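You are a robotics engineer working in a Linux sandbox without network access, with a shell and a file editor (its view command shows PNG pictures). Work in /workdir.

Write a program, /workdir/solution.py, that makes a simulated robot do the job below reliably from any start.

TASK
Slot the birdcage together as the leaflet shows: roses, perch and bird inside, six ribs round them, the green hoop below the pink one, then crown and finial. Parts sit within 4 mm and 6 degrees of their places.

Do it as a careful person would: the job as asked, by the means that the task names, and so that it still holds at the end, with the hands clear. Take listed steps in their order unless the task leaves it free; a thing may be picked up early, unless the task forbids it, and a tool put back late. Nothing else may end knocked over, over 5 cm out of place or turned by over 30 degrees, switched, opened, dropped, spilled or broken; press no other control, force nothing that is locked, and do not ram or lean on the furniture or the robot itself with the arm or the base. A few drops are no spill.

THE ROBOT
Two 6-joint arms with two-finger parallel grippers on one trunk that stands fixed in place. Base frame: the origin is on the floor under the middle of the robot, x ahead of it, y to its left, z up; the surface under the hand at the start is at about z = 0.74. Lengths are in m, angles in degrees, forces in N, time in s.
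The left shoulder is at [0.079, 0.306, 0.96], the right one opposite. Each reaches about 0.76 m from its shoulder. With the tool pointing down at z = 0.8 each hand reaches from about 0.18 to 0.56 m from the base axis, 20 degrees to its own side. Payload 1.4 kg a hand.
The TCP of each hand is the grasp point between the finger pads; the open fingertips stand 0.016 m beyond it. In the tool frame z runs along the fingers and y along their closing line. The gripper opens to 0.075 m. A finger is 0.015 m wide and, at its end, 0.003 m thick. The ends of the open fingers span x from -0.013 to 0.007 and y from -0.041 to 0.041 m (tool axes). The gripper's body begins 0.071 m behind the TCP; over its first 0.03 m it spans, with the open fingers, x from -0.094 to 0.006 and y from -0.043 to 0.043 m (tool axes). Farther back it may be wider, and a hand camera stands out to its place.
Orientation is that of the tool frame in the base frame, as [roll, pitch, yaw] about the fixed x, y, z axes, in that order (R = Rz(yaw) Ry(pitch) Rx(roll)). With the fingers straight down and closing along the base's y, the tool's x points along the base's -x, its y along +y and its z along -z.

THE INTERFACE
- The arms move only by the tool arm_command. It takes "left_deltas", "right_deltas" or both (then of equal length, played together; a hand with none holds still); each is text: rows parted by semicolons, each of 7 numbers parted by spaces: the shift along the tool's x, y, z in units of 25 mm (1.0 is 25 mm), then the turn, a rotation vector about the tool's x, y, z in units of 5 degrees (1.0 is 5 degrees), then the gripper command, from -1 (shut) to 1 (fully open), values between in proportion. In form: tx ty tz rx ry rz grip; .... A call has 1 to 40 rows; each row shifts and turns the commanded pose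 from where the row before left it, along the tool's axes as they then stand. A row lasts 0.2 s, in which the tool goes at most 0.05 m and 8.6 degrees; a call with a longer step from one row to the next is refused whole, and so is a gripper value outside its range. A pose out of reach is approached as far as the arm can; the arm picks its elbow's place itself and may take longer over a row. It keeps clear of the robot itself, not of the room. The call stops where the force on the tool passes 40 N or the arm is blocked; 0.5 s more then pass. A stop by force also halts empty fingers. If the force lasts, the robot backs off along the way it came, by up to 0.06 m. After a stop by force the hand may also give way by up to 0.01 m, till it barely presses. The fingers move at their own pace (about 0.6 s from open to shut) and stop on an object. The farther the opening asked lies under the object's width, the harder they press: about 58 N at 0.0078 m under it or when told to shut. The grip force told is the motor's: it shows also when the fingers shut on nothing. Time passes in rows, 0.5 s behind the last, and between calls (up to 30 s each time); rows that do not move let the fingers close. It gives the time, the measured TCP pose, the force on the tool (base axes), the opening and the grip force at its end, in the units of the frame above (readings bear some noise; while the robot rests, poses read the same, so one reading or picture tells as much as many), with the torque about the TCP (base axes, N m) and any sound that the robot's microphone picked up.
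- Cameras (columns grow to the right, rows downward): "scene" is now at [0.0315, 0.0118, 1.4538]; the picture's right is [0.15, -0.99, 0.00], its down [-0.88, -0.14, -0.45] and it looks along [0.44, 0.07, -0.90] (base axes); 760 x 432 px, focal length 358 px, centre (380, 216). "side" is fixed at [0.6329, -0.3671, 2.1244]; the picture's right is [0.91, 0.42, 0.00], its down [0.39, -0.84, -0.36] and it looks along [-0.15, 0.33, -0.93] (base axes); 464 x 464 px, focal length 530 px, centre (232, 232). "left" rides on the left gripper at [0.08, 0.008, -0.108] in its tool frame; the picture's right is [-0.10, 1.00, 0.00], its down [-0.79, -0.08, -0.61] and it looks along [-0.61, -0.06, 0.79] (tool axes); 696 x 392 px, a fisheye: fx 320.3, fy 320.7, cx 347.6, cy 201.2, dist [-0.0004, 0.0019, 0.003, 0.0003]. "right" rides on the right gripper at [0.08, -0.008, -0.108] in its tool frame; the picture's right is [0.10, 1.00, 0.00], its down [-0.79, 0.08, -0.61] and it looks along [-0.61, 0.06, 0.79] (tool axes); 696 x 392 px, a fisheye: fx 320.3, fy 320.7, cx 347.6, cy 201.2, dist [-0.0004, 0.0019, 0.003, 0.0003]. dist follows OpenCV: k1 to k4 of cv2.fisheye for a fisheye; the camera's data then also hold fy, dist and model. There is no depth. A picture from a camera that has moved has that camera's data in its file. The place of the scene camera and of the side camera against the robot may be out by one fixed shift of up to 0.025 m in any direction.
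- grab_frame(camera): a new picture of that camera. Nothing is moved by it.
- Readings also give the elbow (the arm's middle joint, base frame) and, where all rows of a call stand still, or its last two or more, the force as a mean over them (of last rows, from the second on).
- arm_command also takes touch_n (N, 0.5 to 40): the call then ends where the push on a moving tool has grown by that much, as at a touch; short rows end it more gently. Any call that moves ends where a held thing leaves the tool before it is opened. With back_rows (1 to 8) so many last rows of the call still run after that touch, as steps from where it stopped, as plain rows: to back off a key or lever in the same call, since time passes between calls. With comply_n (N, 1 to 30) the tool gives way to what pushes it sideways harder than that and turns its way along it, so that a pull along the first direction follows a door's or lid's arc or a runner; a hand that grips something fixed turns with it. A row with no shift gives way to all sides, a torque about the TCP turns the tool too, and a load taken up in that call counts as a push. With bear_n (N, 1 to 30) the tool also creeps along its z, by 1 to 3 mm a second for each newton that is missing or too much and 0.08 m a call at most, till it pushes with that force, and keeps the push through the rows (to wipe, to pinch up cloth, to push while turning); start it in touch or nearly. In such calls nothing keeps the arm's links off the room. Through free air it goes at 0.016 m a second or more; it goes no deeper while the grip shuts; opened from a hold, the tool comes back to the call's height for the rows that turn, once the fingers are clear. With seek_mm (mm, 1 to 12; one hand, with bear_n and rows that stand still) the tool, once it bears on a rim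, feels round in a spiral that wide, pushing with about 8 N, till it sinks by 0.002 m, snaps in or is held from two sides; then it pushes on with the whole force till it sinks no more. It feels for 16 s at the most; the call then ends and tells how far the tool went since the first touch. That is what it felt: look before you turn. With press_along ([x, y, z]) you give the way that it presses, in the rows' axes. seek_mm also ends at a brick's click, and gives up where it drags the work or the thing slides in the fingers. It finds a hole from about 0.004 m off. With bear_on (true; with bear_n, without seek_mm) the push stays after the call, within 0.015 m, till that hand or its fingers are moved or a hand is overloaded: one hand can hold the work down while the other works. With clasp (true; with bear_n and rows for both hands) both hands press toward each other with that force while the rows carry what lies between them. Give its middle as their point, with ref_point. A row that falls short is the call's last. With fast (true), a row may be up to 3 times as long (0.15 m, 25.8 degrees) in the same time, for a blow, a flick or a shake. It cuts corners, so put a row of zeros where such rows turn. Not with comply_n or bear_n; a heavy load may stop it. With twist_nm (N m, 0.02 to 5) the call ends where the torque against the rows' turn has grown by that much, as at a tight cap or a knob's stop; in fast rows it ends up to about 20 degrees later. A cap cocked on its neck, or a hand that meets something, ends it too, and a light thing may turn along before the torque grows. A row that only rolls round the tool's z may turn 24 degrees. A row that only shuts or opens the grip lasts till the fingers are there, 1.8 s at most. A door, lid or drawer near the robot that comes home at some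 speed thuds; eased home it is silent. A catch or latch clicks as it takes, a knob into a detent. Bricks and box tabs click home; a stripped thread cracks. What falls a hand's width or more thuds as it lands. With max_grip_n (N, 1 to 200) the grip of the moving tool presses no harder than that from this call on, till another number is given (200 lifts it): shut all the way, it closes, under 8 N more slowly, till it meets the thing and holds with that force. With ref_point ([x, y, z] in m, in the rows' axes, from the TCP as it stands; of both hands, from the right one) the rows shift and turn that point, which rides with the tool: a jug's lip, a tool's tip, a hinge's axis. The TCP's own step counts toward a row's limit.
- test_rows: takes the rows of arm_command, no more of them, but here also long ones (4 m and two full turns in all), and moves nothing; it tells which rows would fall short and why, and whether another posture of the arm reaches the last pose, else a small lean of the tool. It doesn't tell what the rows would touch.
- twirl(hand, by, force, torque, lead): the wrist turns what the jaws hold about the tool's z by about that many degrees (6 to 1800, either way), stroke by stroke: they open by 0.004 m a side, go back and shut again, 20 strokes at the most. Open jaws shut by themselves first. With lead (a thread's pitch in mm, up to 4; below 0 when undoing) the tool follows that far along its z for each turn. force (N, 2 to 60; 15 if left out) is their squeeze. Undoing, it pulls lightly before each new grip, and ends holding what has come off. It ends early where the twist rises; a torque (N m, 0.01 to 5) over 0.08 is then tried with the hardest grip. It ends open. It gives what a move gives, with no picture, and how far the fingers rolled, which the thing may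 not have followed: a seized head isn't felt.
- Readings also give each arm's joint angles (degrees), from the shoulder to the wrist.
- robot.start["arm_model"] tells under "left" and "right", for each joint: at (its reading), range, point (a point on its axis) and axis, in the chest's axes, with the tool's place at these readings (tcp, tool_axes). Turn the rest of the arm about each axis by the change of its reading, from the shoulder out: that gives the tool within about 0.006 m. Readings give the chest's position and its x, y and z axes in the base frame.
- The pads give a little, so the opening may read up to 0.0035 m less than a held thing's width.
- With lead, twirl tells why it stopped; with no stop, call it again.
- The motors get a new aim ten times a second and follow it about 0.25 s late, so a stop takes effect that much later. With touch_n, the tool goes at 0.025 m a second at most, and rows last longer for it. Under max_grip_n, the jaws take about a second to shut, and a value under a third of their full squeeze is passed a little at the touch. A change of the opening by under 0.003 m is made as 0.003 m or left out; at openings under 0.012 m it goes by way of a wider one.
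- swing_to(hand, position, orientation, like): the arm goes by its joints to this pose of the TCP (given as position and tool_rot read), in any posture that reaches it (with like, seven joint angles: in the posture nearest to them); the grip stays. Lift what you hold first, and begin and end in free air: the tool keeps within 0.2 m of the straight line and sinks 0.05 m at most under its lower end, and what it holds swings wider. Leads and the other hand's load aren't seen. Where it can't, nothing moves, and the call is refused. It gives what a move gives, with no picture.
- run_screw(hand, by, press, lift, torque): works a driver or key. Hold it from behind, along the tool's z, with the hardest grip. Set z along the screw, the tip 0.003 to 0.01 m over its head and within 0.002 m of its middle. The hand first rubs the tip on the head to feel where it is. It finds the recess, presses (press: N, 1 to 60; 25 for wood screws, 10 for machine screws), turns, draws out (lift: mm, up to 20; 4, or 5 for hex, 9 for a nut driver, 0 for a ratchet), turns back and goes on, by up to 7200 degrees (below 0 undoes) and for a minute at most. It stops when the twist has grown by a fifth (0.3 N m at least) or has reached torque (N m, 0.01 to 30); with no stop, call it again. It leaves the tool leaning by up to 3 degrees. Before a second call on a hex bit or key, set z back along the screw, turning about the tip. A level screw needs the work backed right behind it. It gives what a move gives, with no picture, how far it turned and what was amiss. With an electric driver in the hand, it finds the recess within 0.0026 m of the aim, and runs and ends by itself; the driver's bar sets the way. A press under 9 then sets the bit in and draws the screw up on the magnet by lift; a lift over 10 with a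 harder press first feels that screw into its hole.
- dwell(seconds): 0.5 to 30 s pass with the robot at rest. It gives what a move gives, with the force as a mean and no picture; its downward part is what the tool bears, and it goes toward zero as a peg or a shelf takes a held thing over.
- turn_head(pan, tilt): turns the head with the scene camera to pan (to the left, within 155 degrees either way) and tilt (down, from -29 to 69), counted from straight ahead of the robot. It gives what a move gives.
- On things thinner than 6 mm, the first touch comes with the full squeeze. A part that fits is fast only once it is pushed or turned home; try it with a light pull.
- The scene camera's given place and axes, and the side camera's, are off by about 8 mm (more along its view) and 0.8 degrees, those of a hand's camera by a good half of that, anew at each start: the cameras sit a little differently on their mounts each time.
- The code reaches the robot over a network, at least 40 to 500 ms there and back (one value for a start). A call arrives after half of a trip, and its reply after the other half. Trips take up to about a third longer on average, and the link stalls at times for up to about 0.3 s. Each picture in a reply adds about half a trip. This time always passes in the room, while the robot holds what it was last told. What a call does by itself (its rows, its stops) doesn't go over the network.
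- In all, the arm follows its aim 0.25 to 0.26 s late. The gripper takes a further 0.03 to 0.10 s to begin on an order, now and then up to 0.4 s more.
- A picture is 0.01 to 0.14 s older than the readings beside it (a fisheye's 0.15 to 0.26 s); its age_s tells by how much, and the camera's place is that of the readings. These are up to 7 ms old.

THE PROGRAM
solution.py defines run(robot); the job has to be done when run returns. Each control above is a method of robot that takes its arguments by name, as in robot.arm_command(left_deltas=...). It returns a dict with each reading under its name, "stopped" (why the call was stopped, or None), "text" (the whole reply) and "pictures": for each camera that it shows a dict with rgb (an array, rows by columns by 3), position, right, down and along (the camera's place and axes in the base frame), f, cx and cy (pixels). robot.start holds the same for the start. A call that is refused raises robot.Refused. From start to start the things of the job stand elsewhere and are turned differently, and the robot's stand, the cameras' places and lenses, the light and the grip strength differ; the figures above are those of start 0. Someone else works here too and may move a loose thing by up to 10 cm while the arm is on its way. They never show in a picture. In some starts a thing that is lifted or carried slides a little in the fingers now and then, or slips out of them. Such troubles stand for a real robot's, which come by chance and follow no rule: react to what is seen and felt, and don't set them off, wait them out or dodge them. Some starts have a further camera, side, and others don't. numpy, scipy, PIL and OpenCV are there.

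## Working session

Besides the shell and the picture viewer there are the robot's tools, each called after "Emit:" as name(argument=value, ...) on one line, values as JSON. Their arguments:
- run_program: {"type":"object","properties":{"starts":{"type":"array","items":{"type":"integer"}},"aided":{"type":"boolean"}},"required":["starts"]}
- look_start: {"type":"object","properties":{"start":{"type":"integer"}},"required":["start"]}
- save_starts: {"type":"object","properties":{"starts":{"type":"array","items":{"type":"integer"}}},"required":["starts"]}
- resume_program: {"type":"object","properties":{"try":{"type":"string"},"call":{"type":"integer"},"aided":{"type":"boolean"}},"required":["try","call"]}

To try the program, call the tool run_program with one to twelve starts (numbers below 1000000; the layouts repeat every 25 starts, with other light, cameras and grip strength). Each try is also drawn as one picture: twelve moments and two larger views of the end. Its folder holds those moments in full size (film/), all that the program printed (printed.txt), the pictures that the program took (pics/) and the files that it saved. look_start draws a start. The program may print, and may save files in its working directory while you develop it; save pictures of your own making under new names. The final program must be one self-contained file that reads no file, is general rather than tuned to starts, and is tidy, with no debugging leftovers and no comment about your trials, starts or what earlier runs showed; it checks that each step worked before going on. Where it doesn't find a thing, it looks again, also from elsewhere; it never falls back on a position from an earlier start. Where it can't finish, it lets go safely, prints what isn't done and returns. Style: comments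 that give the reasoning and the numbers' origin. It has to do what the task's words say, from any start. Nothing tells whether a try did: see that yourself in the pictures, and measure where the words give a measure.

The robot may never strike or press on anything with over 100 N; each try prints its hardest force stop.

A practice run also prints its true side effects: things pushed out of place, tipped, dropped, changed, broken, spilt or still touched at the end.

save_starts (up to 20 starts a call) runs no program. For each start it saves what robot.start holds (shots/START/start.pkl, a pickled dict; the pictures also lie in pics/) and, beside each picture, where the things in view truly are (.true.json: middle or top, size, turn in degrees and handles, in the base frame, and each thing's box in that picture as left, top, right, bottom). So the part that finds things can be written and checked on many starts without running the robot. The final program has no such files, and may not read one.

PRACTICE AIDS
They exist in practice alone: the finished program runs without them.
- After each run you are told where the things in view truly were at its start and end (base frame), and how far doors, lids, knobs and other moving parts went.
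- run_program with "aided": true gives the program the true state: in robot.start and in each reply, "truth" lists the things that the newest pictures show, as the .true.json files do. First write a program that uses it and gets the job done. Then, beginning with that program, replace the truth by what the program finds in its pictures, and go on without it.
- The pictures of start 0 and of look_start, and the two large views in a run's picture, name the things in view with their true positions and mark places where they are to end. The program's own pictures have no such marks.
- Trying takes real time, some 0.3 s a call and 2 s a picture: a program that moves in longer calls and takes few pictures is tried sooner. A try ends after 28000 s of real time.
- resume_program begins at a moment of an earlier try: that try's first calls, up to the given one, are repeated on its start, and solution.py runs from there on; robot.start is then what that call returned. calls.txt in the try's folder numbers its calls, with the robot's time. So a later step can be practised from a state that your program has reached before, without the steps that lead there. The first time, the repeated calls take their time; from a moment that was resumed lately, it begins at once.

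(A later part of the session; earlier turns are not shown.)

```bash
cd /workdir && cat src/g_room.py src/h_rig.py
```

```text
# ----------------------------------------------------------------------------------------------
# Clearance. An arm is a set of balls; what stands around is a cloud of surface points.
# ----------------------------------------------------------------------------------------------

CAMERA_RADIUS = 22


@functools.lru_cache(256)
def gripper_balls(opening):
    """Centres in the tool's frame and radii, for the fingers, the body, the camera and its stalk."""
    balls, z = [], 14.8
    while z > -62:
        back, thick = (np.interp(-z, -FINGER[:, 0], FINGER[:, k]) for k in (1, 2))
        r = thick / 2
        count = int((FINGER_FRONT - back - thick) / max(4, 1.4 * r)) + 2
        balls += [(x, side * (opening / 2 + r), z, r)
                  for x in np.linspace(FINGER_FRONT - r, back + r, count) for side in (-1, 1)]
        z -= max(3.5, 1.3 * r)
    balls += [(x, y, -75, 16) for x in (-8, -30, -52, -76) for y in (-35, -12, 12, 35)]
    balls += [(-44, 0, z, 32) for z in (-105, -130, -155, -180)]
    balls += [(x, 0, -120, 10) for x in (0, 15, 30, 45, 60)] + [(82, y, -110, CAMERA_RADIUS) for y in (-6, 6)]
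    balls = np.array(balls)
    return balls[:, :3], balls[:, 3]


OUTERMOST = np.array([[0, 0, 14, 0], [82, 0, -110, CAMERA_RADIUS], [-44, 0, -180, 32],
                      *([x, y, -75, 16] for x in (-8, -76) for y in (-35, 35))], float)


def place_all(poses, points):
    return points @ np.swapaxes(poses[:, :3, :3], 1, 2) + poses[:, None, :3, 3]


def arm_balls(hand, board, poses, opening):
    """The whole arm's balls in the board's frame, for an array of tool poses."""
    points, axes, _ = chain(hand, joints_for(hand, board @ poses)[0])
    shoulder, elbow, wrist, fork = points[:, 1], points[:, 2], points[:, 3], points[:, 4]
    links = np.stack([shoulder + s * (elbow - shoulder) for s in (0.4, 0.7, 1)]
                     + [elbow + s * (wrist - elbow) for s in (0.2, 0.4, 0.6, 0.8, 1)] + [fork + 42 * axes[:, 4]], 1)
    centres, radii = gripper_balls(round(opening))
    return (np.concatenate([place_all(poses, centres), carry(inverse(board), links)], 1),
            np.r_[radii, 48, 48, 52, 48, 45, 45, 42, 42, 38])


BEAM_FRONT, BEAM_Z = 165, (790, 856)      # base frame: the beam that both arms stand on, as their cameras see it
BEAM = Solid([(block([-50, BEAM_FRONT], [-450, 450], BEAM_Z), "dark")])
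LEAFLET_FRONT = MAT[1] + 45               # the leaflet stands behind the mat


class Room:
    """What a hand has to keep clear of: things as (solid, pose) pairs, and perhaps the other arm's balls."""

    CUBE, CUBES, CORNER = 5, (140, 280, 70), np.array([-400, -700, -30])

    def __init__(self, board, things, other_arm=None):
        self.board, self.other_arm = board, other_arm
        self.tree = cKDTree(np.vstack([np.zeros((0, 3))] + [carry(T, solid.skin()) for solid, T in things]),
                            leafsize=32, balanced_tree=False, compact_nodes=False)
        self.field = np.zeros(self.CUBES, np.float32)         # distances from the cubes' middles, filled in as needed

    def _distance(self, points, slack=0.0):
        return np.minimum(self.tree.query(points, eps=slack, distance_upper_bound=85)[0], 85)

    def _rough_distance(self, points):
        cubes = np.clip(((points - self.CORNER) / self.CUBE).astype(int), 0, np.array(self.CUBES) - 1)
        index = np.ravel_multi_index(np.moveaxis(cubes, -1, 0), self.CUBES)
        new = np.unique(index[self.field.flat[index] == 0])
        middles = (np.transpose(np.unravel_index(new, self.CUBES)) + 0.5) * self.CUBE + self.CORNER
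        self.field.flat[new] = self._distance(middles, 0.15)
        return self.field.flat[index]

    def arm_gaps(self, centres, radii):
        others, sizes = self.other_arm
        return ((cdist(centres.reshape(-1, 3), others) - sizes).min(1).reshape(centres.shape[:2]) - radii).min(1)

    def gaps(self, centres, radii):
        """The least gap for each row of balls; gaps over 30 mm aren't told apart."""
        # A raster tells which balls may be the nearest of their row, and only those are measured exactly.
        gap = self._rough_distance(centres) - radii
        near = gap < np.minimum(gap.min(1, keepdims=True), 25) + self.CUBE
        gap[near] = self._distance(centres[near]) - radii[np.nonzero(near)[1]]
        # It does no harm if a fingertip or a load grazes the mat, so for them it counts as a little lower.
        gap = np.minimum(gap, centres[..., 2] - ground_under(centres) - radii + 2.5 * (radii < 3))
        gap = np.minimum(gap, np.maximum(LEAFLET_FRONT - centres[..., 0], centres[..., 2] - 350) - radii)
        x, _, z = np.moveaxis(carry(self.board, centres), -1, 0)
        # The robot refuses to bring a gripper's body within some 13 mm of the beam; the cameras' balls are ample as it is.
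        beam = np.hypot(np.maximum(x - BEAM_FRONT, 0), z - np.clip(z, *BEAM_Z)) - np.where(radii == CAMERA_RADIUS, -5, 13)
        gap = np.minimum(np.minimum(gap, beam - radii).min(1), 30)
        return gap if self.other_arm is None or not len(gap) else np.minimum(gap, self.arm_gaps(centres, radii))

    def roughly_clear(self, poses, margin):
        """A quick first sieve for tool poses, by the gripper's outermost balls alone."""
        return self.gaps(place_all(poses, OUTERMOST[:, :3]), OUTERMOST[:, 3]) > margin

    def clearance(self, hand, poses, opening, load=None):
        """For each tool pose the least gap round the arm and its load (a solid and its pose in the tool)."""
        if not len(poses):
            return np.zeros(0)
        gap = self.gaps(*arm_balls(hand, self.board, poses, opening))
        if load is not None:
            points = carry(load[1], load[0].skin(5.0))
            gap = np.minimum(gap, self.gaps(place_all(poses, points), np.zeros(len(points))))
        return gap


def straight(A, B, step=10.0):
    """Poses on the straight way from A to B, without A."""
    change = step_between(A, B)
    count = int(max(np.linalg.norm(change[:3]) / step, np.linalg.norm(change[3:]) / 3)) + 1
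    return np.array([nudged(A, change * k / count) for k in range(1, count + 1)])


def by_joints(hand, board, A, B):
    """Poses on the way that turns each joint evenly from A to B, without A."""
    a, b = joints_for(hand, board @ np.array([A, B]))[0]
    count = int(np.abs(b - a).max() / 2) + 1
    return np.concatenate([inverse(board) @ chain(hand, a + np.arange(1, count)[:, None] / count * (b - a))[2], [B]])


def find_way(room, hand, A, B, opening, load=None):
    """A way from A to B that stays in reach and 20 mm clear of everything (less near its ends), or None."""
    ends = room.clearance(hand, np.array([A, B]), opening, load)
    least_room = min(3.0, *joints_for(hand, room.board @ np.array([A, B]))[1]) - 1

    def fine(way):
        if joints_for(hand, room.board @ way)[1].min() < least_room:
            return False
        away = [np.linalg.norm(way[:, :3, 3] - end[:3, 3], axis=1) for end in (A, B)]
        need = np.minimum(20, np.minimum(*(gap - 1.5 + 0.25 * np.maximum(d - 25, 0) for gap, d in zip(ends, away))))
        return all((room.clearance(hand, way[k::4], opening, load) >= need[k::4]).all() for k in range(min(4, len(way))))

    def exits(T):
        return [T] + [shifted(T, Z * up - T[:3, 2] * back)
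                      for up, back in ((40, 0), (15, 40), (90, 0), (60, 60), (150, 0), (130, 70), (220, 30))]

    def length(stops):
        return np.abs(np.diff(joints_for(hand, room.board @ np.array(stops))[0], axis=0)).max(1).sum()

    starts = [T for T in exits(A) if T is A or fine(straight(A, T))]
    goals = [T for T in exits(B) if T is B or fine(straight(B, T))]
    routes = sorted(([a, b] for a in starts for b in goals), key=lambda r: length([A, *r, B]))
    dice, joints = np.random.default_rng(2), joints_for(hand, room.board @ np.array([A, B]))[0]
    detours = []
    for _ in range(150):
        middle = joints.mean(0) + dice.normal(0, [25, 20, 20, 20, 25, 25]) - [0, 15, 0, 0, 0, 0]
        middle = inverse(room.board) @ chain(hand, np.clip(middle, JOINT_LOW + 20, JOINT_HIGH - 10))[2]
        detours.append([starts[dice.integers(len(starts))], middle, goals[dice.integers(len(goals))]])
    for route in itertools.chain(routes, sorted(detours, key=lambda r: length([A, *r, B]))):
        way = np.concatenate([by_joints(hand, room.board, a, b) for a, b in zip(route, route[1:])])
        if fine(way):
            return np.concatenate([straight(A, route[0]), way, straight(route[-1], B)])
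    return None
# ----------------------------------------------------------------------------------------------
# The robot, seen from the board: true poses go in and come out, rows and readings stay in here.
# ----------------------------------------------------------------------------------------------

class Trouble(Exception):
    """A step did not work out; the caller looks again and tries anew."""


class Rig:
    def __init__(self, robot):
        self.robot, self.reply = robot, robot.start
        first = {name: View(robot.start["pictures"][name]) for name in ("scene", *HANDS)}
        self.white = dict.fromkeys(first, np.float32([180, 180, 180]))
        self.mount, self.finger_views = dict(MOUNT), {hand: [] for hand in HANDS}
        self.board, places = find_board(first.values()), []
        for name, view in first.items():
            self._balance(name, view)
            view.T = inverse(self.board) @ view.told
            fit = locate_camera(view, spread_of(20, 2.5))
            if fit.support > 0.62:
                places.append(step_between(self.board, view.told @ inverse(fit.T)) * [1, 1, 0, 0, 0, 1])
        self.board = nudged(self.board, np.median(places or [np.zeros(6)], 0))
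        self.error = {hand: ArmError(hand, self.reading(hand)) for hand in HANDS}
        self.aim = {hand: self.reading(hand) for hand in HANDS}     # where the rows are thought to have sent the tool
        self.asked = dict.fromkeys(HANDS, WIDEST)                   # the opening that the rows ask for
        self.first_views = [self._from_hand(hand, first[hand], ()) for hand in HANDS] + [self._from_head(first["scene"], ())]

    def reading(self, hand):
        R = Rotation.from_euler("xyz", self.reply[hand + "_tool_rot"], degrees=True).as_matrix()
        return pose(R, np.array(self.reply[hand + "_position"]) * 1000)

    def opening(self, hand):
        return self.reply[hand + "_grip_width"] * 1000

    def tool(self, hand):
        return inverse(self.board) @ self.error[hand].true_pose(self.reading(hand))[0]

    def balls(self, hand):
        centres, radii = arm_balls(hand, self.board, self.tool(hand)[None], self.opening(hand))
        return centres[0], radii

    def look(self, camera, things=()):
        """A new picture, located against the board. things are what may hide the board's marks."""
        view = View(self.robot.grab_frame(camera=camera)["pictures"][camera])
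        return self._from_hand(camera, view, things) if camera in HANDS else self._from_head(view, things)

    def _balance(self, camera, view):
        white = white_of(view)
        self.white[camera] = self.white[camera] if white is None else white
        view.balanced = view.rgb / self.white[camera]

    def _mark_arms(self, view, hands):
        view.screens = [(gripper_solid(round(self.opening(hand))), self.tool(hand)) for hand in HANDS]
        view.screens.append((BEAM, inverse(self.board)))
        centres, radii = map(np.concatenate, zip(*map(self.balls, hands)))
        view.arms = centres[radii > 20], radii[radii > 20] + 5

    def _from_head(self, view, things):
        self._balance("scene", view)
        self._mark_arms(view, HANDS)
        view.T = inverse(self.board) @ view.told
        fit = locate_camera(view, spread_of(20, 2.5), things)
        view.T, view.located = fit.T, fit.support > LOCATED
        return view

    def _from_hand(self, hand, view, things):
        """Finds where a hand's picture was taken from, and learns the arm's error from that."""
        self._balance(hand, view)
        view.opening = self.opening(hand)
        if len(self.finger_views[hand]) < 4 and self.asked[hand] > 30:
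            self.finger_views[hand].append(view)
            self.mount[hand] = find_mount(hand, self.finger_views[hand])[0]

        def expect():
            self._mark_arms(view, [OTHER[hand]])
            view.tool = self.tool(hand)
            view.T = view.tool @ self.mount[hand]

        expect()
        covariance = spread_turned(self.error[hand].true_pose(self.reading(hand))[1], self.board[:3, :3].T)
        # The second, wider try is for a board that has been nudged.
        for leeway in (spread_of(2, 0.3), spread_of(12, 1.5)):
            fit = locate_camera(view, 2 * spread_at(covariance, (view.T - view.tool)[:3, 3]) + leeway, things)
            view.located = fit.support > LOCATED and fit.count > 80
            if view.located:
                found = fit.T @ inverse(self.mount[hand])
                noise = spread_at(0.3 * fit.covariance, (found - fit.T)[:3, 3]) + spread_of(0.1, 0.03)
                self._learn(hand, found, noise, np.sqrt(np.trace((covariance + noise)[:2, :2])))
                expect()
                break
        return view

    def _learn(self, hand, found, noise, doubt):
        """What the arm's own error can't account for is put down to the board, which lies loose on the table."""
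        expected = self.tool(hand)
        surprise = step_between(found, expected)
        if np.linalg.norm(surprise[:2]) > 3 + 3 * doubt:
            self.board = self.board @ nudged(np.eye(4), surprise * [1, 1, 0, 0, 0, 1], found[:3, 3])
        self.error[hand].learn(self.reading(hand), self.board @ found, spread_turned(noise, self.board[:3, :3]))

    def send(self, hand, aims, pace=40.0, opening=None, pressing=False, **options):
        """Plays rows through these poses, which are readings, at pace mm a row; then sets the jaws to opening.

        Returns why the robot stopped, or None."""
        def size(A, B):
            change = step_between(A, B)
            return max(np.linalg.norm(change[:3]) / pace, np.linalg.norm(change[3:]) / min(8.0, pace / 3))

        stops = [self.aim[hand]]
        for aim, after in zip(aims, [*aims[1:], None]):
            if after is None or size(stops[-1], after) > 1:
                change, count = step_between(stops[-1], aim), int(size(stops[-1], aim)) + 1
                stops += [nudged(stops[-1], change * k / count) for k in range(1, count + 1)]
        rows = [(B, inverse(A) @ B, self.asked[hand]) for A, B in zip(stops, stops[1:])]
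        if opening is not None and (opening != self.asked[hand] or not rows):
            rows.append((stops[-1], np.eye(4), opening))
        for first in range(0, len(rows), 40):
            part = rows[first:first + 40]
            text = "; ".join("%.4f " * 6 % (*S[:3, 3] / 25, *turn_of(S[:3, :3]) / 5) + "%.3f" % (2 * jaws / WIDEST - 1)
                             for _, S, jaws in part)
            self.reply = self.robot.arm_command(**{hand + "_deltas": text}, **options)
            stopped, read, error = self.reply["stopped"], self.reading(hand), self.error[hand]
            if stopped:
                self.aim[hand] = read
                error.moved_to(read)
                return stopped
            for aim, _, _ in part[:-1]:
                if abs(joints_for(hand, aim)[0][0] - error.last_joints[0]) > 0.5:
                    error.moved_to(aim)
            error.moved_to(read)
            self.aim[hand], _, self.asked[hand] = part[-1]
            if not pressing:
                # A free tool comes to rest a millimetre off its aim, now here, now there; a larger miss means
                # that the aim wasn't where it was thought to be.
                miss = step_between(self.aim[hand], read)
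                self.aim[hand] = nudged(self.aim[hand], miss * (1.0 if np.abs(miss).max() > 3 else 0.6))
        return None

    def follow(self, hand, way, **options):
        return self.send(hand, [self.error[hand].reading_for(self.board @ T) for T in way], **options)

    def move(self, hand, goal, pace=12.0, **options):
        return self.follow(hand, straight(self.tool(hand), goal), pace=pace, **options)

    def shift(self, hand, *offsets, pace=12.0, **options):
        """Straight moves to these offsets from the present aim, so that nothing else is asked of the joints."""
        return self.send(hand, [shifted(self.aim[hand], self.board[:3, :3] @ by) for by in offsets], pace=pace, **options)

    def settle(self, hand, goal, within, point=np.zeros(3), tries=3):
        """Sends the tool to goal again till a point that rides with it is within so many mm, height counting half."""
        for _ in range(tries):
            if np.linalg.norm((carry(goal, point) - carry(self.tool(hand), point)) * [1, 1, 0.5]) < within:
                return
            if self.move(hand, goal):
                raise Trouble("the %s hand was stopped" % hand)

    def set_jaws(self, hand, opening, force=200):
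        return self.send(hand, [], opening=opening, pressing=True, max_grip_n=force)
```

```bash
cd /workdir && cat src/i_grasps.py src/k_plan.py
```

```text
# ----------------------------------------------------------------------------------------------
# Grasps, and where each part belongs
# ----------------------------------------------------------------------------------------------

# G is the tool's pose in the part's frame. cost ranks them: 0 for a firm, plain hold, 2 for a makeshift.
Grasp = collections.namedtuple("Grasp", "G width cost")
SPARE = 18              # the jaws open by so much more than the part is wide, where there is room


def fan(centre, closing, width, cost=0.0, depths=(7,), both_ways=True, step=15):
    """All grasps that close along one line, the fingers coming from any side. depth: the line's z in the tool."""
    closing = unit(closing)
    first = unit(np.cross(closing, Z if abs(closing[2]) < 0.9 else X))
    grasps = []
    for y in (closing, -closing)[:1 + both_ways]:
        for angle, depth in itertools.product(range(0, 360, step), depths):
            z = turn(y * angle) @ first
            x = np.cross(y, z)
            # The pad's middle lies further back in x the further up the finger it is.
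            grasps.append(Grasp(pose(np.c_[x, y, z], np.array(centre) - depth * z + 0.3 * (14 - depth) * x), width,
                                cost + 0.15 * max(depth - 7, 0)))
    return grasps


def off_a_top(grasps, up, underside):
    """For a flat part that lies on the mat: these grasps raised till the fingertips end 1 mm over its underside."""
    raised = []
    for G, width, cost in grasps:
        if G[:3, 2] @ up < -0.6:
            lowest = (carry(G, [[FINGER_FRONT, 0, 16], [FINGER[0, 1], 0, 16]]) @ up).min()
            raised.append(Grasp(shifted(G, up * (underside + 1 - lowest)), width, cost + 1))
    return raised


def rib_grasps():
    """By its faces at various heights, or, less firmly, by its edges. The lower, the nearer the hold is to the tab."""
    grasps = [g for r, z, cost in ((63, 22, 0.5), (60.5, 50, 0), (59, 75, 0), (55.5, 100, 0.2), (52.5, 120, 1), (24, 149, 2.5))
              for g in fan([r - SLOT_RADIUS, 0, z], Y, RIB_THICKNESS, cost, depths=(3, 9))]
    for r, z, width in ((63.2, 22, 18), (60, 58, 12.5), (59, 75, 14)):
        edges = fan([r - SLOT_RADIUS, 0, z], X, width, 1.5)
        grasps += edges + off_a_top(edges, Y, -RIB_THICKNESS / 2) + off_a_top(edges, -Y, -RIB_THICKNESS / 2)
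    return grasps


def bird_grasps():
    """Across the wings; by the tail; from the peg's tip to the back; from beak to tail; by the head; or round the
    breast, one pad in the hollow behind the head."""
    grasps = fan([-1, 0, 15], Y, 22, depths=(7, 11)) + fan([-22, 0, 16.5], [0.42, 0, 0.91], 2, 1.5, depths=(9, 13))
    grasps += fan([-2, 0, 8.5], [-0.15, 0, 1], 34, 2.0, depths=(8, 12)) + fan([0, 0, 22], [1, 0, 0.15], 53, 3.0, depths=(8, 12))
    grasps += [g for yaw in (50, 70, 90, 110, 130) for g in fan([13.5, 0, 27], heading(yaw), 14, 1.0, depths=(11,))]
    spine, nape = turn(-Y * 32)[:, 0], turn(-Y * 32)[:, 2]      # a plane square to nape touches both back and head
    for lean in range(-60, 61, 15):
        around = fan([8.3, 0, 18.5], turn(spine * lean) @ nape, 23, 1.0 + abs(lean) / 100, depths=(8, 12))
        grasps += [g for g in around if abs(g.G[:3, 2] @ spine) < 0.6]
    return grasps


def hoop_grasps(inner):
    return fan([-inner - 26, 0, 3], Y, 14, depths=(10, 13), step=5)


def without_clashes(kind, grasps):
    """Those grasps whose open fingers come in clear of the part itself, and that shut on nothing wider."""
    tree, kept = cKDTree(SOLIDS[kind].skin(1.5)), []
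    for grasp in grasps:
        gaps = []
        for opening, back in ((grasp.width + 4, 0), (grasp.width + SPARE, 15), (grasp.width + SPARE, 35)):
            centres, radii = gripper_balls(round(opening))
            gaps.append(tree.query(carry(grasp.G, centres - Z * back), distance_upper_bound=50)[0] - radii)
            gaps.append(gaps[-1][centres[:, 2] < -70] - 4)          # the body keeps further off than the fingers
        if np.concatenate(gaps).min() > 0:
            kept.append(grasp)
    return kept


# A round part's twins stand in for the grasps that close the other way round.
GRASPS = {kind: without_clashes(kind, grasps) for kind, grasps in {
    "rose": fan(Z * 15.5, Y, 27, depths=(5, 9), both_ways=False, step=10),
    "perch": (fan(Z * 46.5, Y, 16, depths=(7, 11), both_ways=False, step=10)
              + fan(Z * 24, Y, 14, 1.0, depths=(7, 11), both_ways=False, step=10)
              + fan(Z * 20.5, Z, 61, 3.0, depths=(10,), step=360)),                 # end to end
    "finial": fan(Z * 15, Y, 16, depths=(7, 11), both_ways=False, step=10),
    "crown": fan(Z * 6.5, Y, 55, depths=(10, 13), both_ways=False, step=10),
    "bird": bird_grasps(),
    "rib": rib_grasps(),
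    "green hoop": hoop_grasps(GREEN_INNER),
    "pink hoop": hoop_grasps(PINK_INNER),
}.items()}

ROUND = ("rose", "perch", "finial", "crown")


def twins(kind):
    """The turns that leave a part looking the same."""
    step = 15 if kind in ROUND else 180 if "hoop" in kind else 360
    return np.array([pose(turn(Z * a)) for a in range(0, 360, step)])


def in_slot(angle):
    return pose(turn(Z * angle), heading(angle) * SLOT_RADIUS + Z * FLOOR_TOP)


def over_floor(height, yaw=0.0):
    return pose(turn(Z * yaw), Z * (FLOOR_TOP + height))


# The leaflet's order. The far ribs go in first, while the near side is still open to reach through. The hoops lie on
# the ribs' two ledges with their tabs front and back, the crown on the ribs' shoulders; the bird looks to the right.
PLACES = ([("rose", pose(p=heading(angle) * ROSE_RADIUS + Z * FLOOR_TOP)) for angle in (60, -60, 180)]
          + [("perch", over_floor(0)), ("bird", over_floor(51, -70))]
          + [("rib", in_slot(angle)) for angle in (30, -30, -90, -150, 150, 90)]
          + [("green hoop", over_floor(35)), ("pink hoop", over_floor(88)), ("crown", over_floor(155)),
             ("finial", over_floor(176))])
IN_RACK = [pose(turn(Z * 180), [-14.3, 145 + 46 * k, RACK_TOP]) for k in range(6)]
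ON_RAILS = {"green hoop": pose(p=[10, -187, 8]), "pink hoop": pose(p=[10, -366, 8])}

# How far above its place a part first has to fit (a peg's length; for the green hoop the upper ledge, for the pink one
# where the ribs' arcs begin), and how far above it the part is free to move sideways.
ENTRY = {"rose": 8, "perch": 10, "bird": 8, "rib": 18, "green hoop": 52, "pink hoop": 24, "crown": 10, "finial": 8}
FREE = {"rose": 20, "perch": 22, "bird": 18, "rib": 28, "green hoop": 145, "pink hoop": 93, "crown": 22, "finial": 18}
STAND_OFF = 35          # the hand comes in, and backs off, by this much

# away is the direction from the tool's pose to its stand-off: back along the fingers, or else straight up.
Stance = collections.namedtuple("Stance", "cost hand grasp tool opening away")


def moved(poses, by):
    poses = np.array(poses)
    poses[..., :3, 3] += by
    return poses


def backed(poses):
    return moved(poses, -STAND_OFF * poses[..., :3, 2])


def stand_off(stance):
    return shifted(stance.tool, STAND_OFF * stance.away)


def stances(room, hand, kind, T, lift, grasps, margin=1.0, turns=None):
    """The ways in which a hand can hold a part that is at T, open there, back off, and go up by lift; best first.

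    Plans are made with a margin of 1; less is asked of a hold that is already taken, or where there is no other way.
    turns are further poses of the part, relative to T, that will do as well."""
    if not grasps:
        return []
    tools = (T @ (twins(kind) if turns is None else turns))[:, None] @ np.array([g.G for g in grasps])
    which, tools = np.tile(np.arange(len(grasps)), len(tools)), tools.reshape(-1, 4, 4)
    reach = np.minimum(*(joints_for(hand, room.board @ poses)[1] for poses in (tools, moved(tools, Z * lift))))
    left = reach > 7 * margin
    left[left] = room.roughly_clear(tools[left], 2 * margin)
    widths, itself, found = np.array([g.width for g in grasps])[which], cKDTree(carry(T, SOLIDS[kind].skin())), []

    def sieve(those, gaps, by, jaws):
        gaps = np.minimum(gaps, room.clearance(hand, moved(tools[those], by), jaws))
        return those[gaps > 2.5 * margin], gaps[gaps > 2.5 * margin]

    for width in set(widths):
        rest, least = np.nonzero(left & (widths == width))[0], 30.0
        for up, jaws in ((0, width + 6), (lift / 2, width), (lift, width)):
            rest, least = sieve(rest, least, up * Z, jaws)
        for spare, upward in itertools.product((SPARE, 10, 6), (False, True)):
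            away, opening = np.where(upward, Z, -tools[:, :3, 2]), min(width + spare, WIDEST)
            use = left[rest] & (joints_for(hand, room.board @ moved(tools[rest], STAND_OFF * away[rest]))[1] > 5 * margin)
            those, gaps = rest[use], least[use]
            for back in (0, 15, STAND_OFF):
                those, gaps = sieve(those, gaps, back * away[those], opening)
                if upward and back:
                    centres, radii = gripper_balls(round(opening))
                    apart = itself.query(place_all(moved(tools[those], back * Z), centres), distance_upper_bound=40)[0] - radii
                    those, gaps = those[apart.min(1) > 1.5], gaps[apart.min(1) > 1.5]
            for k, gap in zip(those, gaps):
                left[k], grasp = False, grasps[which[k]]
                cost = grasp.cost / 2 + (SPARE - spare) ** 2 / 45 + 0.2 * upward + 6 / gap + 25 / min(reach[k], 35)
                found.append(Stance(cost, hand, grasp, tools[k], opening, away[k]))
    return sorted(found, key=lambda s: s.cost)


def best_of_each(stances_):
    """The cheapest stance for each hand and grasp, from a list that is sorted by cost."""
    best = {}
    for stance in stances_:
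        best.setdefault((stance.hand, id(stance.grasp)), stance)
    return best
# ----------------------------------------------------------------------------------------------
# Planning. A part goes to its place in the hand that picks it up if one grasp serves at both ends;
# else it changes hands in the air, or is set down where, and turned as, it can be taken better.
# ----------------------------------------------------------------------------------------------

PICK_LIFT = 30
SIGHT = np.array([-0.33, 0, 0.94])        # in the tool: the camera's best line of sight, clear of the fingertips

Meeting = collections.namedtuple("Meeting", "cost hold giver_tool taker")
Relay = collections.namedtuple("Relay", "cost hold stance")


def either_hand(room, *what):
    return sorted((stance for hand in HANDS for stance in stances(room, hand, *what)), key=lambda s: s.cost)


def direct_pick(picks, placings):
    """The cheapest pick whose hand and grasp also serve at the place, as (cost, pick), or None."""
    best = best_of_each(placings)
    pairs = [(pick.cost + best[key].cost, pick) for key, pick in best_of_each(picks).items() if key in best]
    return min(pairs, key=lambda pair: pair[0], default=None)


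@functools.lru_cache(2)
def giving_poses(hand):
    """Easy poses in the space that both arms share (base frame), with a cost that keeps the part low over the table."""
    turns = [tool_turn(*angles) for angles in itertools.product(range(-180, 180, 20), (15, 35, 55, 75), range(-90, 91, 30))]
    spots = np.array(list(itertools.product((290, 345, 400), range(-160, 161, 80), (830, 870, 920, 980))), float)
    poses = np.tile(np.eye(4), (len(spots), len(turns), 1, 1))
    poses[..., :3, :3], poses[..., :3, 3] = turns, spots[:, None]
    poses = poses.reshape(-1, 4, 4)
    reach = np.minimum(*(joints_for(hand, T)[1] for T in (poses, backed(poses))))
    poses, reach = poses[reach > 15], reach[reach > 15]
    return poses, 25 / np.minimum(reach, 35) + (poses[:, 2, 3] - 830) / 100 + (400 - poses[:, 0, 3]) / 150


def gap_between_grippers(relative, widths):
    """The least gap while the taker comes in open and shuts, and the giver opens. relative: taker in giver."""
    gap = np.inf
    for giver, taker, back in ((SPARE, 0, 0), (0, SPARE, 0), (0, SPARE, 18), (0, 0, 0), (SPARE, 0, -18)):
        (a, r), (b, s) = (gripper_balls(round(min(w + spare, WIDEST))) for w, spare in zip(widths, (giver, taker)))
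        gap = min(gap, (cdist(a + Z * min(back, 0), carry(relative, b - Z * max(back, 0))) - r[:, None] - s).min())
        if gap < 4:
            break
    return gap


def find_meeting(room, kind, holds, takings):
    """The best way to pass a part from one of the holds to one of the takings of the other hand, or None."""
    solid, turns = SOLIDS[kind], twins(kind)[::3 if kind in ROUND else 1]
    pairs = [(hold.cost + taking.cost, hold, taking, inverse(hold.grasp.G) @ twin @ taking.grasp.G)
             for hold in best_of_each(holds).values() for taking in best_of_each(takings).values()
             if hold.hand != taking.hand for twin in turns]
    # Two grippers can't come from nearly the same side; and the further apart they hold, the safer.
    pairs = sorted((p for p in pairs if p[3][2, 2] < 0.6), key=lambda p: p[0] + 30 / (10 + np.linalg.norm(p[3][:3, 3])))
    givers, found, tried = {}, [], 0
    for cost, hold, taking, relative in pairs[:3000]:
        gap = gap_between_grippers(relative, (hold.grasp.width, taking.grasp.width))
        if gap < 4:
            continue
        if hold.hand not in givers:
            poses, costs = giving_poses(hold.hand)
            poses = inverse(room.board) @ poses
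            clear = room.roughly_clear(poses, 20)
            givers[hold.hand] = poses[clear], costs[clear]
        poses, costs = givers[hold.hand]
        takers = poses @ relative
        reach = np.minimum(*(joints_for(taking.hand, room.board @ T)[1] for T in (takers, backed(takers))))
        those = np.nonzero(reach > 12)[0]
        those = those[room.roughly_clear(takers[those], 20) & room.roughly_clear(backed(takers[those]), 15)]
        # The taker's camera should have the mat behind the part, and not the bright wall.
        costs = cost + 15 / min(gap, 25) + costs + 25 / np.clip(reach, 1, 35) + 1.5 * (takers[:, 2, :3] @ SIGHT + 1)
        opening, load = min(taking.grasp.width + SPARE, WIDEST), (solid, inverse(hold.grasp.G))
        for k in those[np.argsort(costs[those])[:12]]:
            (a, r), (b, s) = (arm_balls(hand, room.board, T[None], WIDEST) for hand, T in ((hold.hand, poses[k]), (taking.hand, takers[k])))
            arms_apart = (cdist(a[0, r > 25], b[0, s > 25]) - r[r > 25, None] - s[s > 25]).min() > 20
            if (arms_apart and room.clearance(hold.hand, np.array([poses[k], backed(poses[k])]), 40, load).min() > 18
                    and room.clearance(taking.hand, np.array([takers[k], backed(takers[k])]), opening).min() > 15):
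                found.append(Meeting(costs[k], hold, poses[k], taking._replace(tool=takers[k], opening=opening, away=-takers[k, :3, 2])))
                break
        tried += 1
        if len(found) >= 8 or tried > (40 if found else 200):
            break
    return min(found, key=lambda m: m.cost, default=None)


def go_betweens(kind, held, placings):
    """Holds of the other hand that leave room both for the present hold and for one that serves at the place."""
    def go_together(a, b):
        relatives = inverse(a.G) @ twins(kind)[::3 if kind in ROUND else 1] @ b.G
        return any(T[2, 2] < 0 and gap_between_grippers(T, (a.width, b.width)) > 6 for T in relatives)

    onward = [s.grasp for s in best_of_each(placings).values() if s.hand == held.hand][:6]
    return [Stance(g.cost / 2, OTHER[held.hand], g, None, None, None) for g in GRASPS[kind]
            if go_together(held.grasp, g) and any(go_together(g, last) for last in onward)]


def free_spots(room, kind):
    """Places on the bare mat with room round them, those midway between the arms first, no two close together."""
    radius = min(SOLIDS[kind].radius, 35)
    spots = np.array([(x, y, 0.0) for x in range(-190, 121, 15) for y in range(-400, 401, 15)])
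    spots = spots[in_box(spots, MAT, -radius - 8)]
    space = room.tree.query(spots)[0] - radius
    base = carry(room.board, spots)
    cost = np.hypot((base[:, 0] - 400) / 120, base[:, 1] / 200) + 15 / np.clip(space, 1, 40)
    chosen = []
    for k in np.argsort(cost):
        if space[k] > 8 and all(np.linalg.norm(spots[k] - spot) > 70 for spot in chosen):
            chosen.append(spots[k])
    return chosen[:7]


def find_relay(room, kind, holds, placings, rests, margin=1.0):
    """The best way to set a part down, from one of the holds and in one of the rests, to be taken straight to its place."""
    solid, found = SOLIDS[kind], []
    holds, placing_grasps = best_of_each(holds), list({id(s.grasp): s.grasp for s in placings}.values())[:16]
    for number, spot in enumerate(free_spots(room, kind)):
        for rest in rests:
            for yaw in range(0, 1 if kind in ROUND and abs(rest[2, 2]) > 0.99 else 360, 30):
                R = turn(Z * yaw) @ rest
                T = pose(R, spot - (R @ solid.middle) * [1, 1, 0] - Z * (solid.all_corners @ R[2]).min())
                onward = direct_pick(either_hand(room, kind, T, PICK_LIFT, placing_grasps), placings)
                for hand in {hand for hand, _ in holds} if onward else ():
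                    grasps = [hold.grasp for hold in holds.values() if hold.hand == hand][:8]
                    for stance in stances(room, hand, kind, T, PICK_LIFT, grasps, margin)[:20]:
                        hold = holds[hand, id(stance.grasp)]
                        found.append(Relay(hold.cost + stance.cost + onward[0] + 0.2 * number, hold, stance))
        if found:
            break
    return min(found, key=lambda r: r.cost, default=None)


def find_put_down(room, hand, kind, P, opening):
    """The stance that brings a held part lowest onto a free spot of the mat, however it then tips over, or None."""
    solid, found = SOLIDS[kind], []
    turns = np.array([tool_turn(*angles) for angles in itertools.product(range(-180, 180, 20), range(0, 81, 10), range(-90, 91, 30))])
    corners, middle = place_all(np.array([pose(R) for R in turns]), carry(P, solid.all_corners)), turns @ carry(P, solid.middle)
    lowest = corners[..., 2].min(1)
    for number, spot in enumerate(free_spots(room, kind)):
        tools = np.tile(np.eye(4), (len(turns), 1, 1))
        tools[:, :3, :3], tools[:, :3, 3] = turns, spot - np.c_[middle[:, :2], lowest]
        those = np.nonzero(np.minimum(*(joints_for(hand, room.board @ T)[1] for T in (tools, backed(tools)))) > 7)[0]
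        those = those[room.roughly_clear(tools[those], 3)]
        costs = (middle[:, 2] - lowest) / 10 + turns[:, 2, 2] + 0.3 * number
        those = those[np.argsort(costs[those])[:60]]
        those = those[np.minimum(room.clearance(hand, tools[those], opening, (solid, P)),
                                 room.clearance(hand, backed(tools[those]), opening)) > 2]
        found += [Stance(costs[k], hand, None, tools[k], opening, -turns[k, :, 2]) for k in those[:1]]
    return min(found, key=lambda s: s.cost, default=None)


def at_rest(kind, T, eye):
    """A fitted pose of a loose part, set right by what is known of how things lie. eye is where it was seen from."""
    solid, axis = SOLIDS[kind], T[:3, 2]
    if kind in ROUND:
        # Its spin is free, and is chosen so that its y is level. A tilt that is close to a rest is that rest.
        tilt, level = angle_between(axis, Z), np.ptp(support_under(carry(T, solid.skin(5.0)))) == 0
        rest = min((rest[1] for rest in RESTS[kind]), key=lambda rest: abs(rest - tilt))
        tilt = rest if abs(rest - tilt) < 5 and (level or rest % 180 == 0) else tilt
        R = turn(Z * np.degrees(np.arctan2(axis[1], axis[0])) * (tilt % 180 != 0)) @ turn(Y * tilt)
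        T = pose(R, carry(T, solid.middle) - R @ solid.middle)
    if kind in PEG_DEPTH and axis[2] > 0.97 and T[2, 3] - support_under(T[:3, 3]) < 4:
        return T                                                                # its peg is in a hole
    # A picture tells the distance least well, so the part slides along the line of sight till it just touches.
    points = carry(T, np.vstack([solid.skin(), solid.all_corners]))
    sunk, afloat = ((points[:, 2] - support_under(points, grow)).min() for grow in (-2.5, 2.5))
    sight = unit(eye - T[:3, 3])
    return shifted(T, -(sunk if -8 < sunk < 0 else afloat if 0 < afloat < 3 else 0) * sight / max(sight[2], 0.5))


def vantages(room, hand, now, points, screens, balls, across=None, distances=(170, 220, 270, 330, 400)):
    """Tool poses from which a hand's camera sees these points past screens and balls, best first.

    With across, a direction from which another camera looks, the best ones look at right angles to that."""
    turns = np.array([tool_turn(*angles) for angles in itertools.product(range(-180, 180, 15), range(0, 61, 12))])
    poses, costs, middle = [], [], points.mean(0)
    for distance, aside in itertools.product(distances, (0, -0.4, 0.4)):
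        sight = turns @ unit(SIGHT + Y * aside)
        T = np.tile(np.eye(4), (len(turns), 1, 1))
        T[:, :3, :3], T[:, :3, 3] = turns, middle - distance * sight - turns @ MOUNT[hand][:3, 3]
        cost = distance / 100 + abs(aside) + np.abs(angle_between(sight, -Z) - (30 if across is None else 55)) / 30
        poses.append(T), costs.append(cost + (0 if across is None else 3 * (sight @ unit(across)) ** 2))
    poses, costs = np.concatenate(poses), np.concatenate(costs)
    joints, reach = joints_for(hand, room.board @ poses)
    costs += np.abs(joints - joints_for(hand, room.board @ now)[0]).max(1) / 100
    those = np.nonzero(reach > 8)[0]
    those = those[room.roughly_clear(poses[those], 22)]
    those = those[np.argsort(costs[those])[:150]]
    those = those[room.clearance(hand, poses[those], 50) > 20][:40]
    for k in those:
        costs[k] += 4 * (1 - in_sight(carry(poses[k], MOUNT[hand][:3, 3]), points, screens, balls).mean())
    return poses[those[np.argsort(costs[those])]]
```

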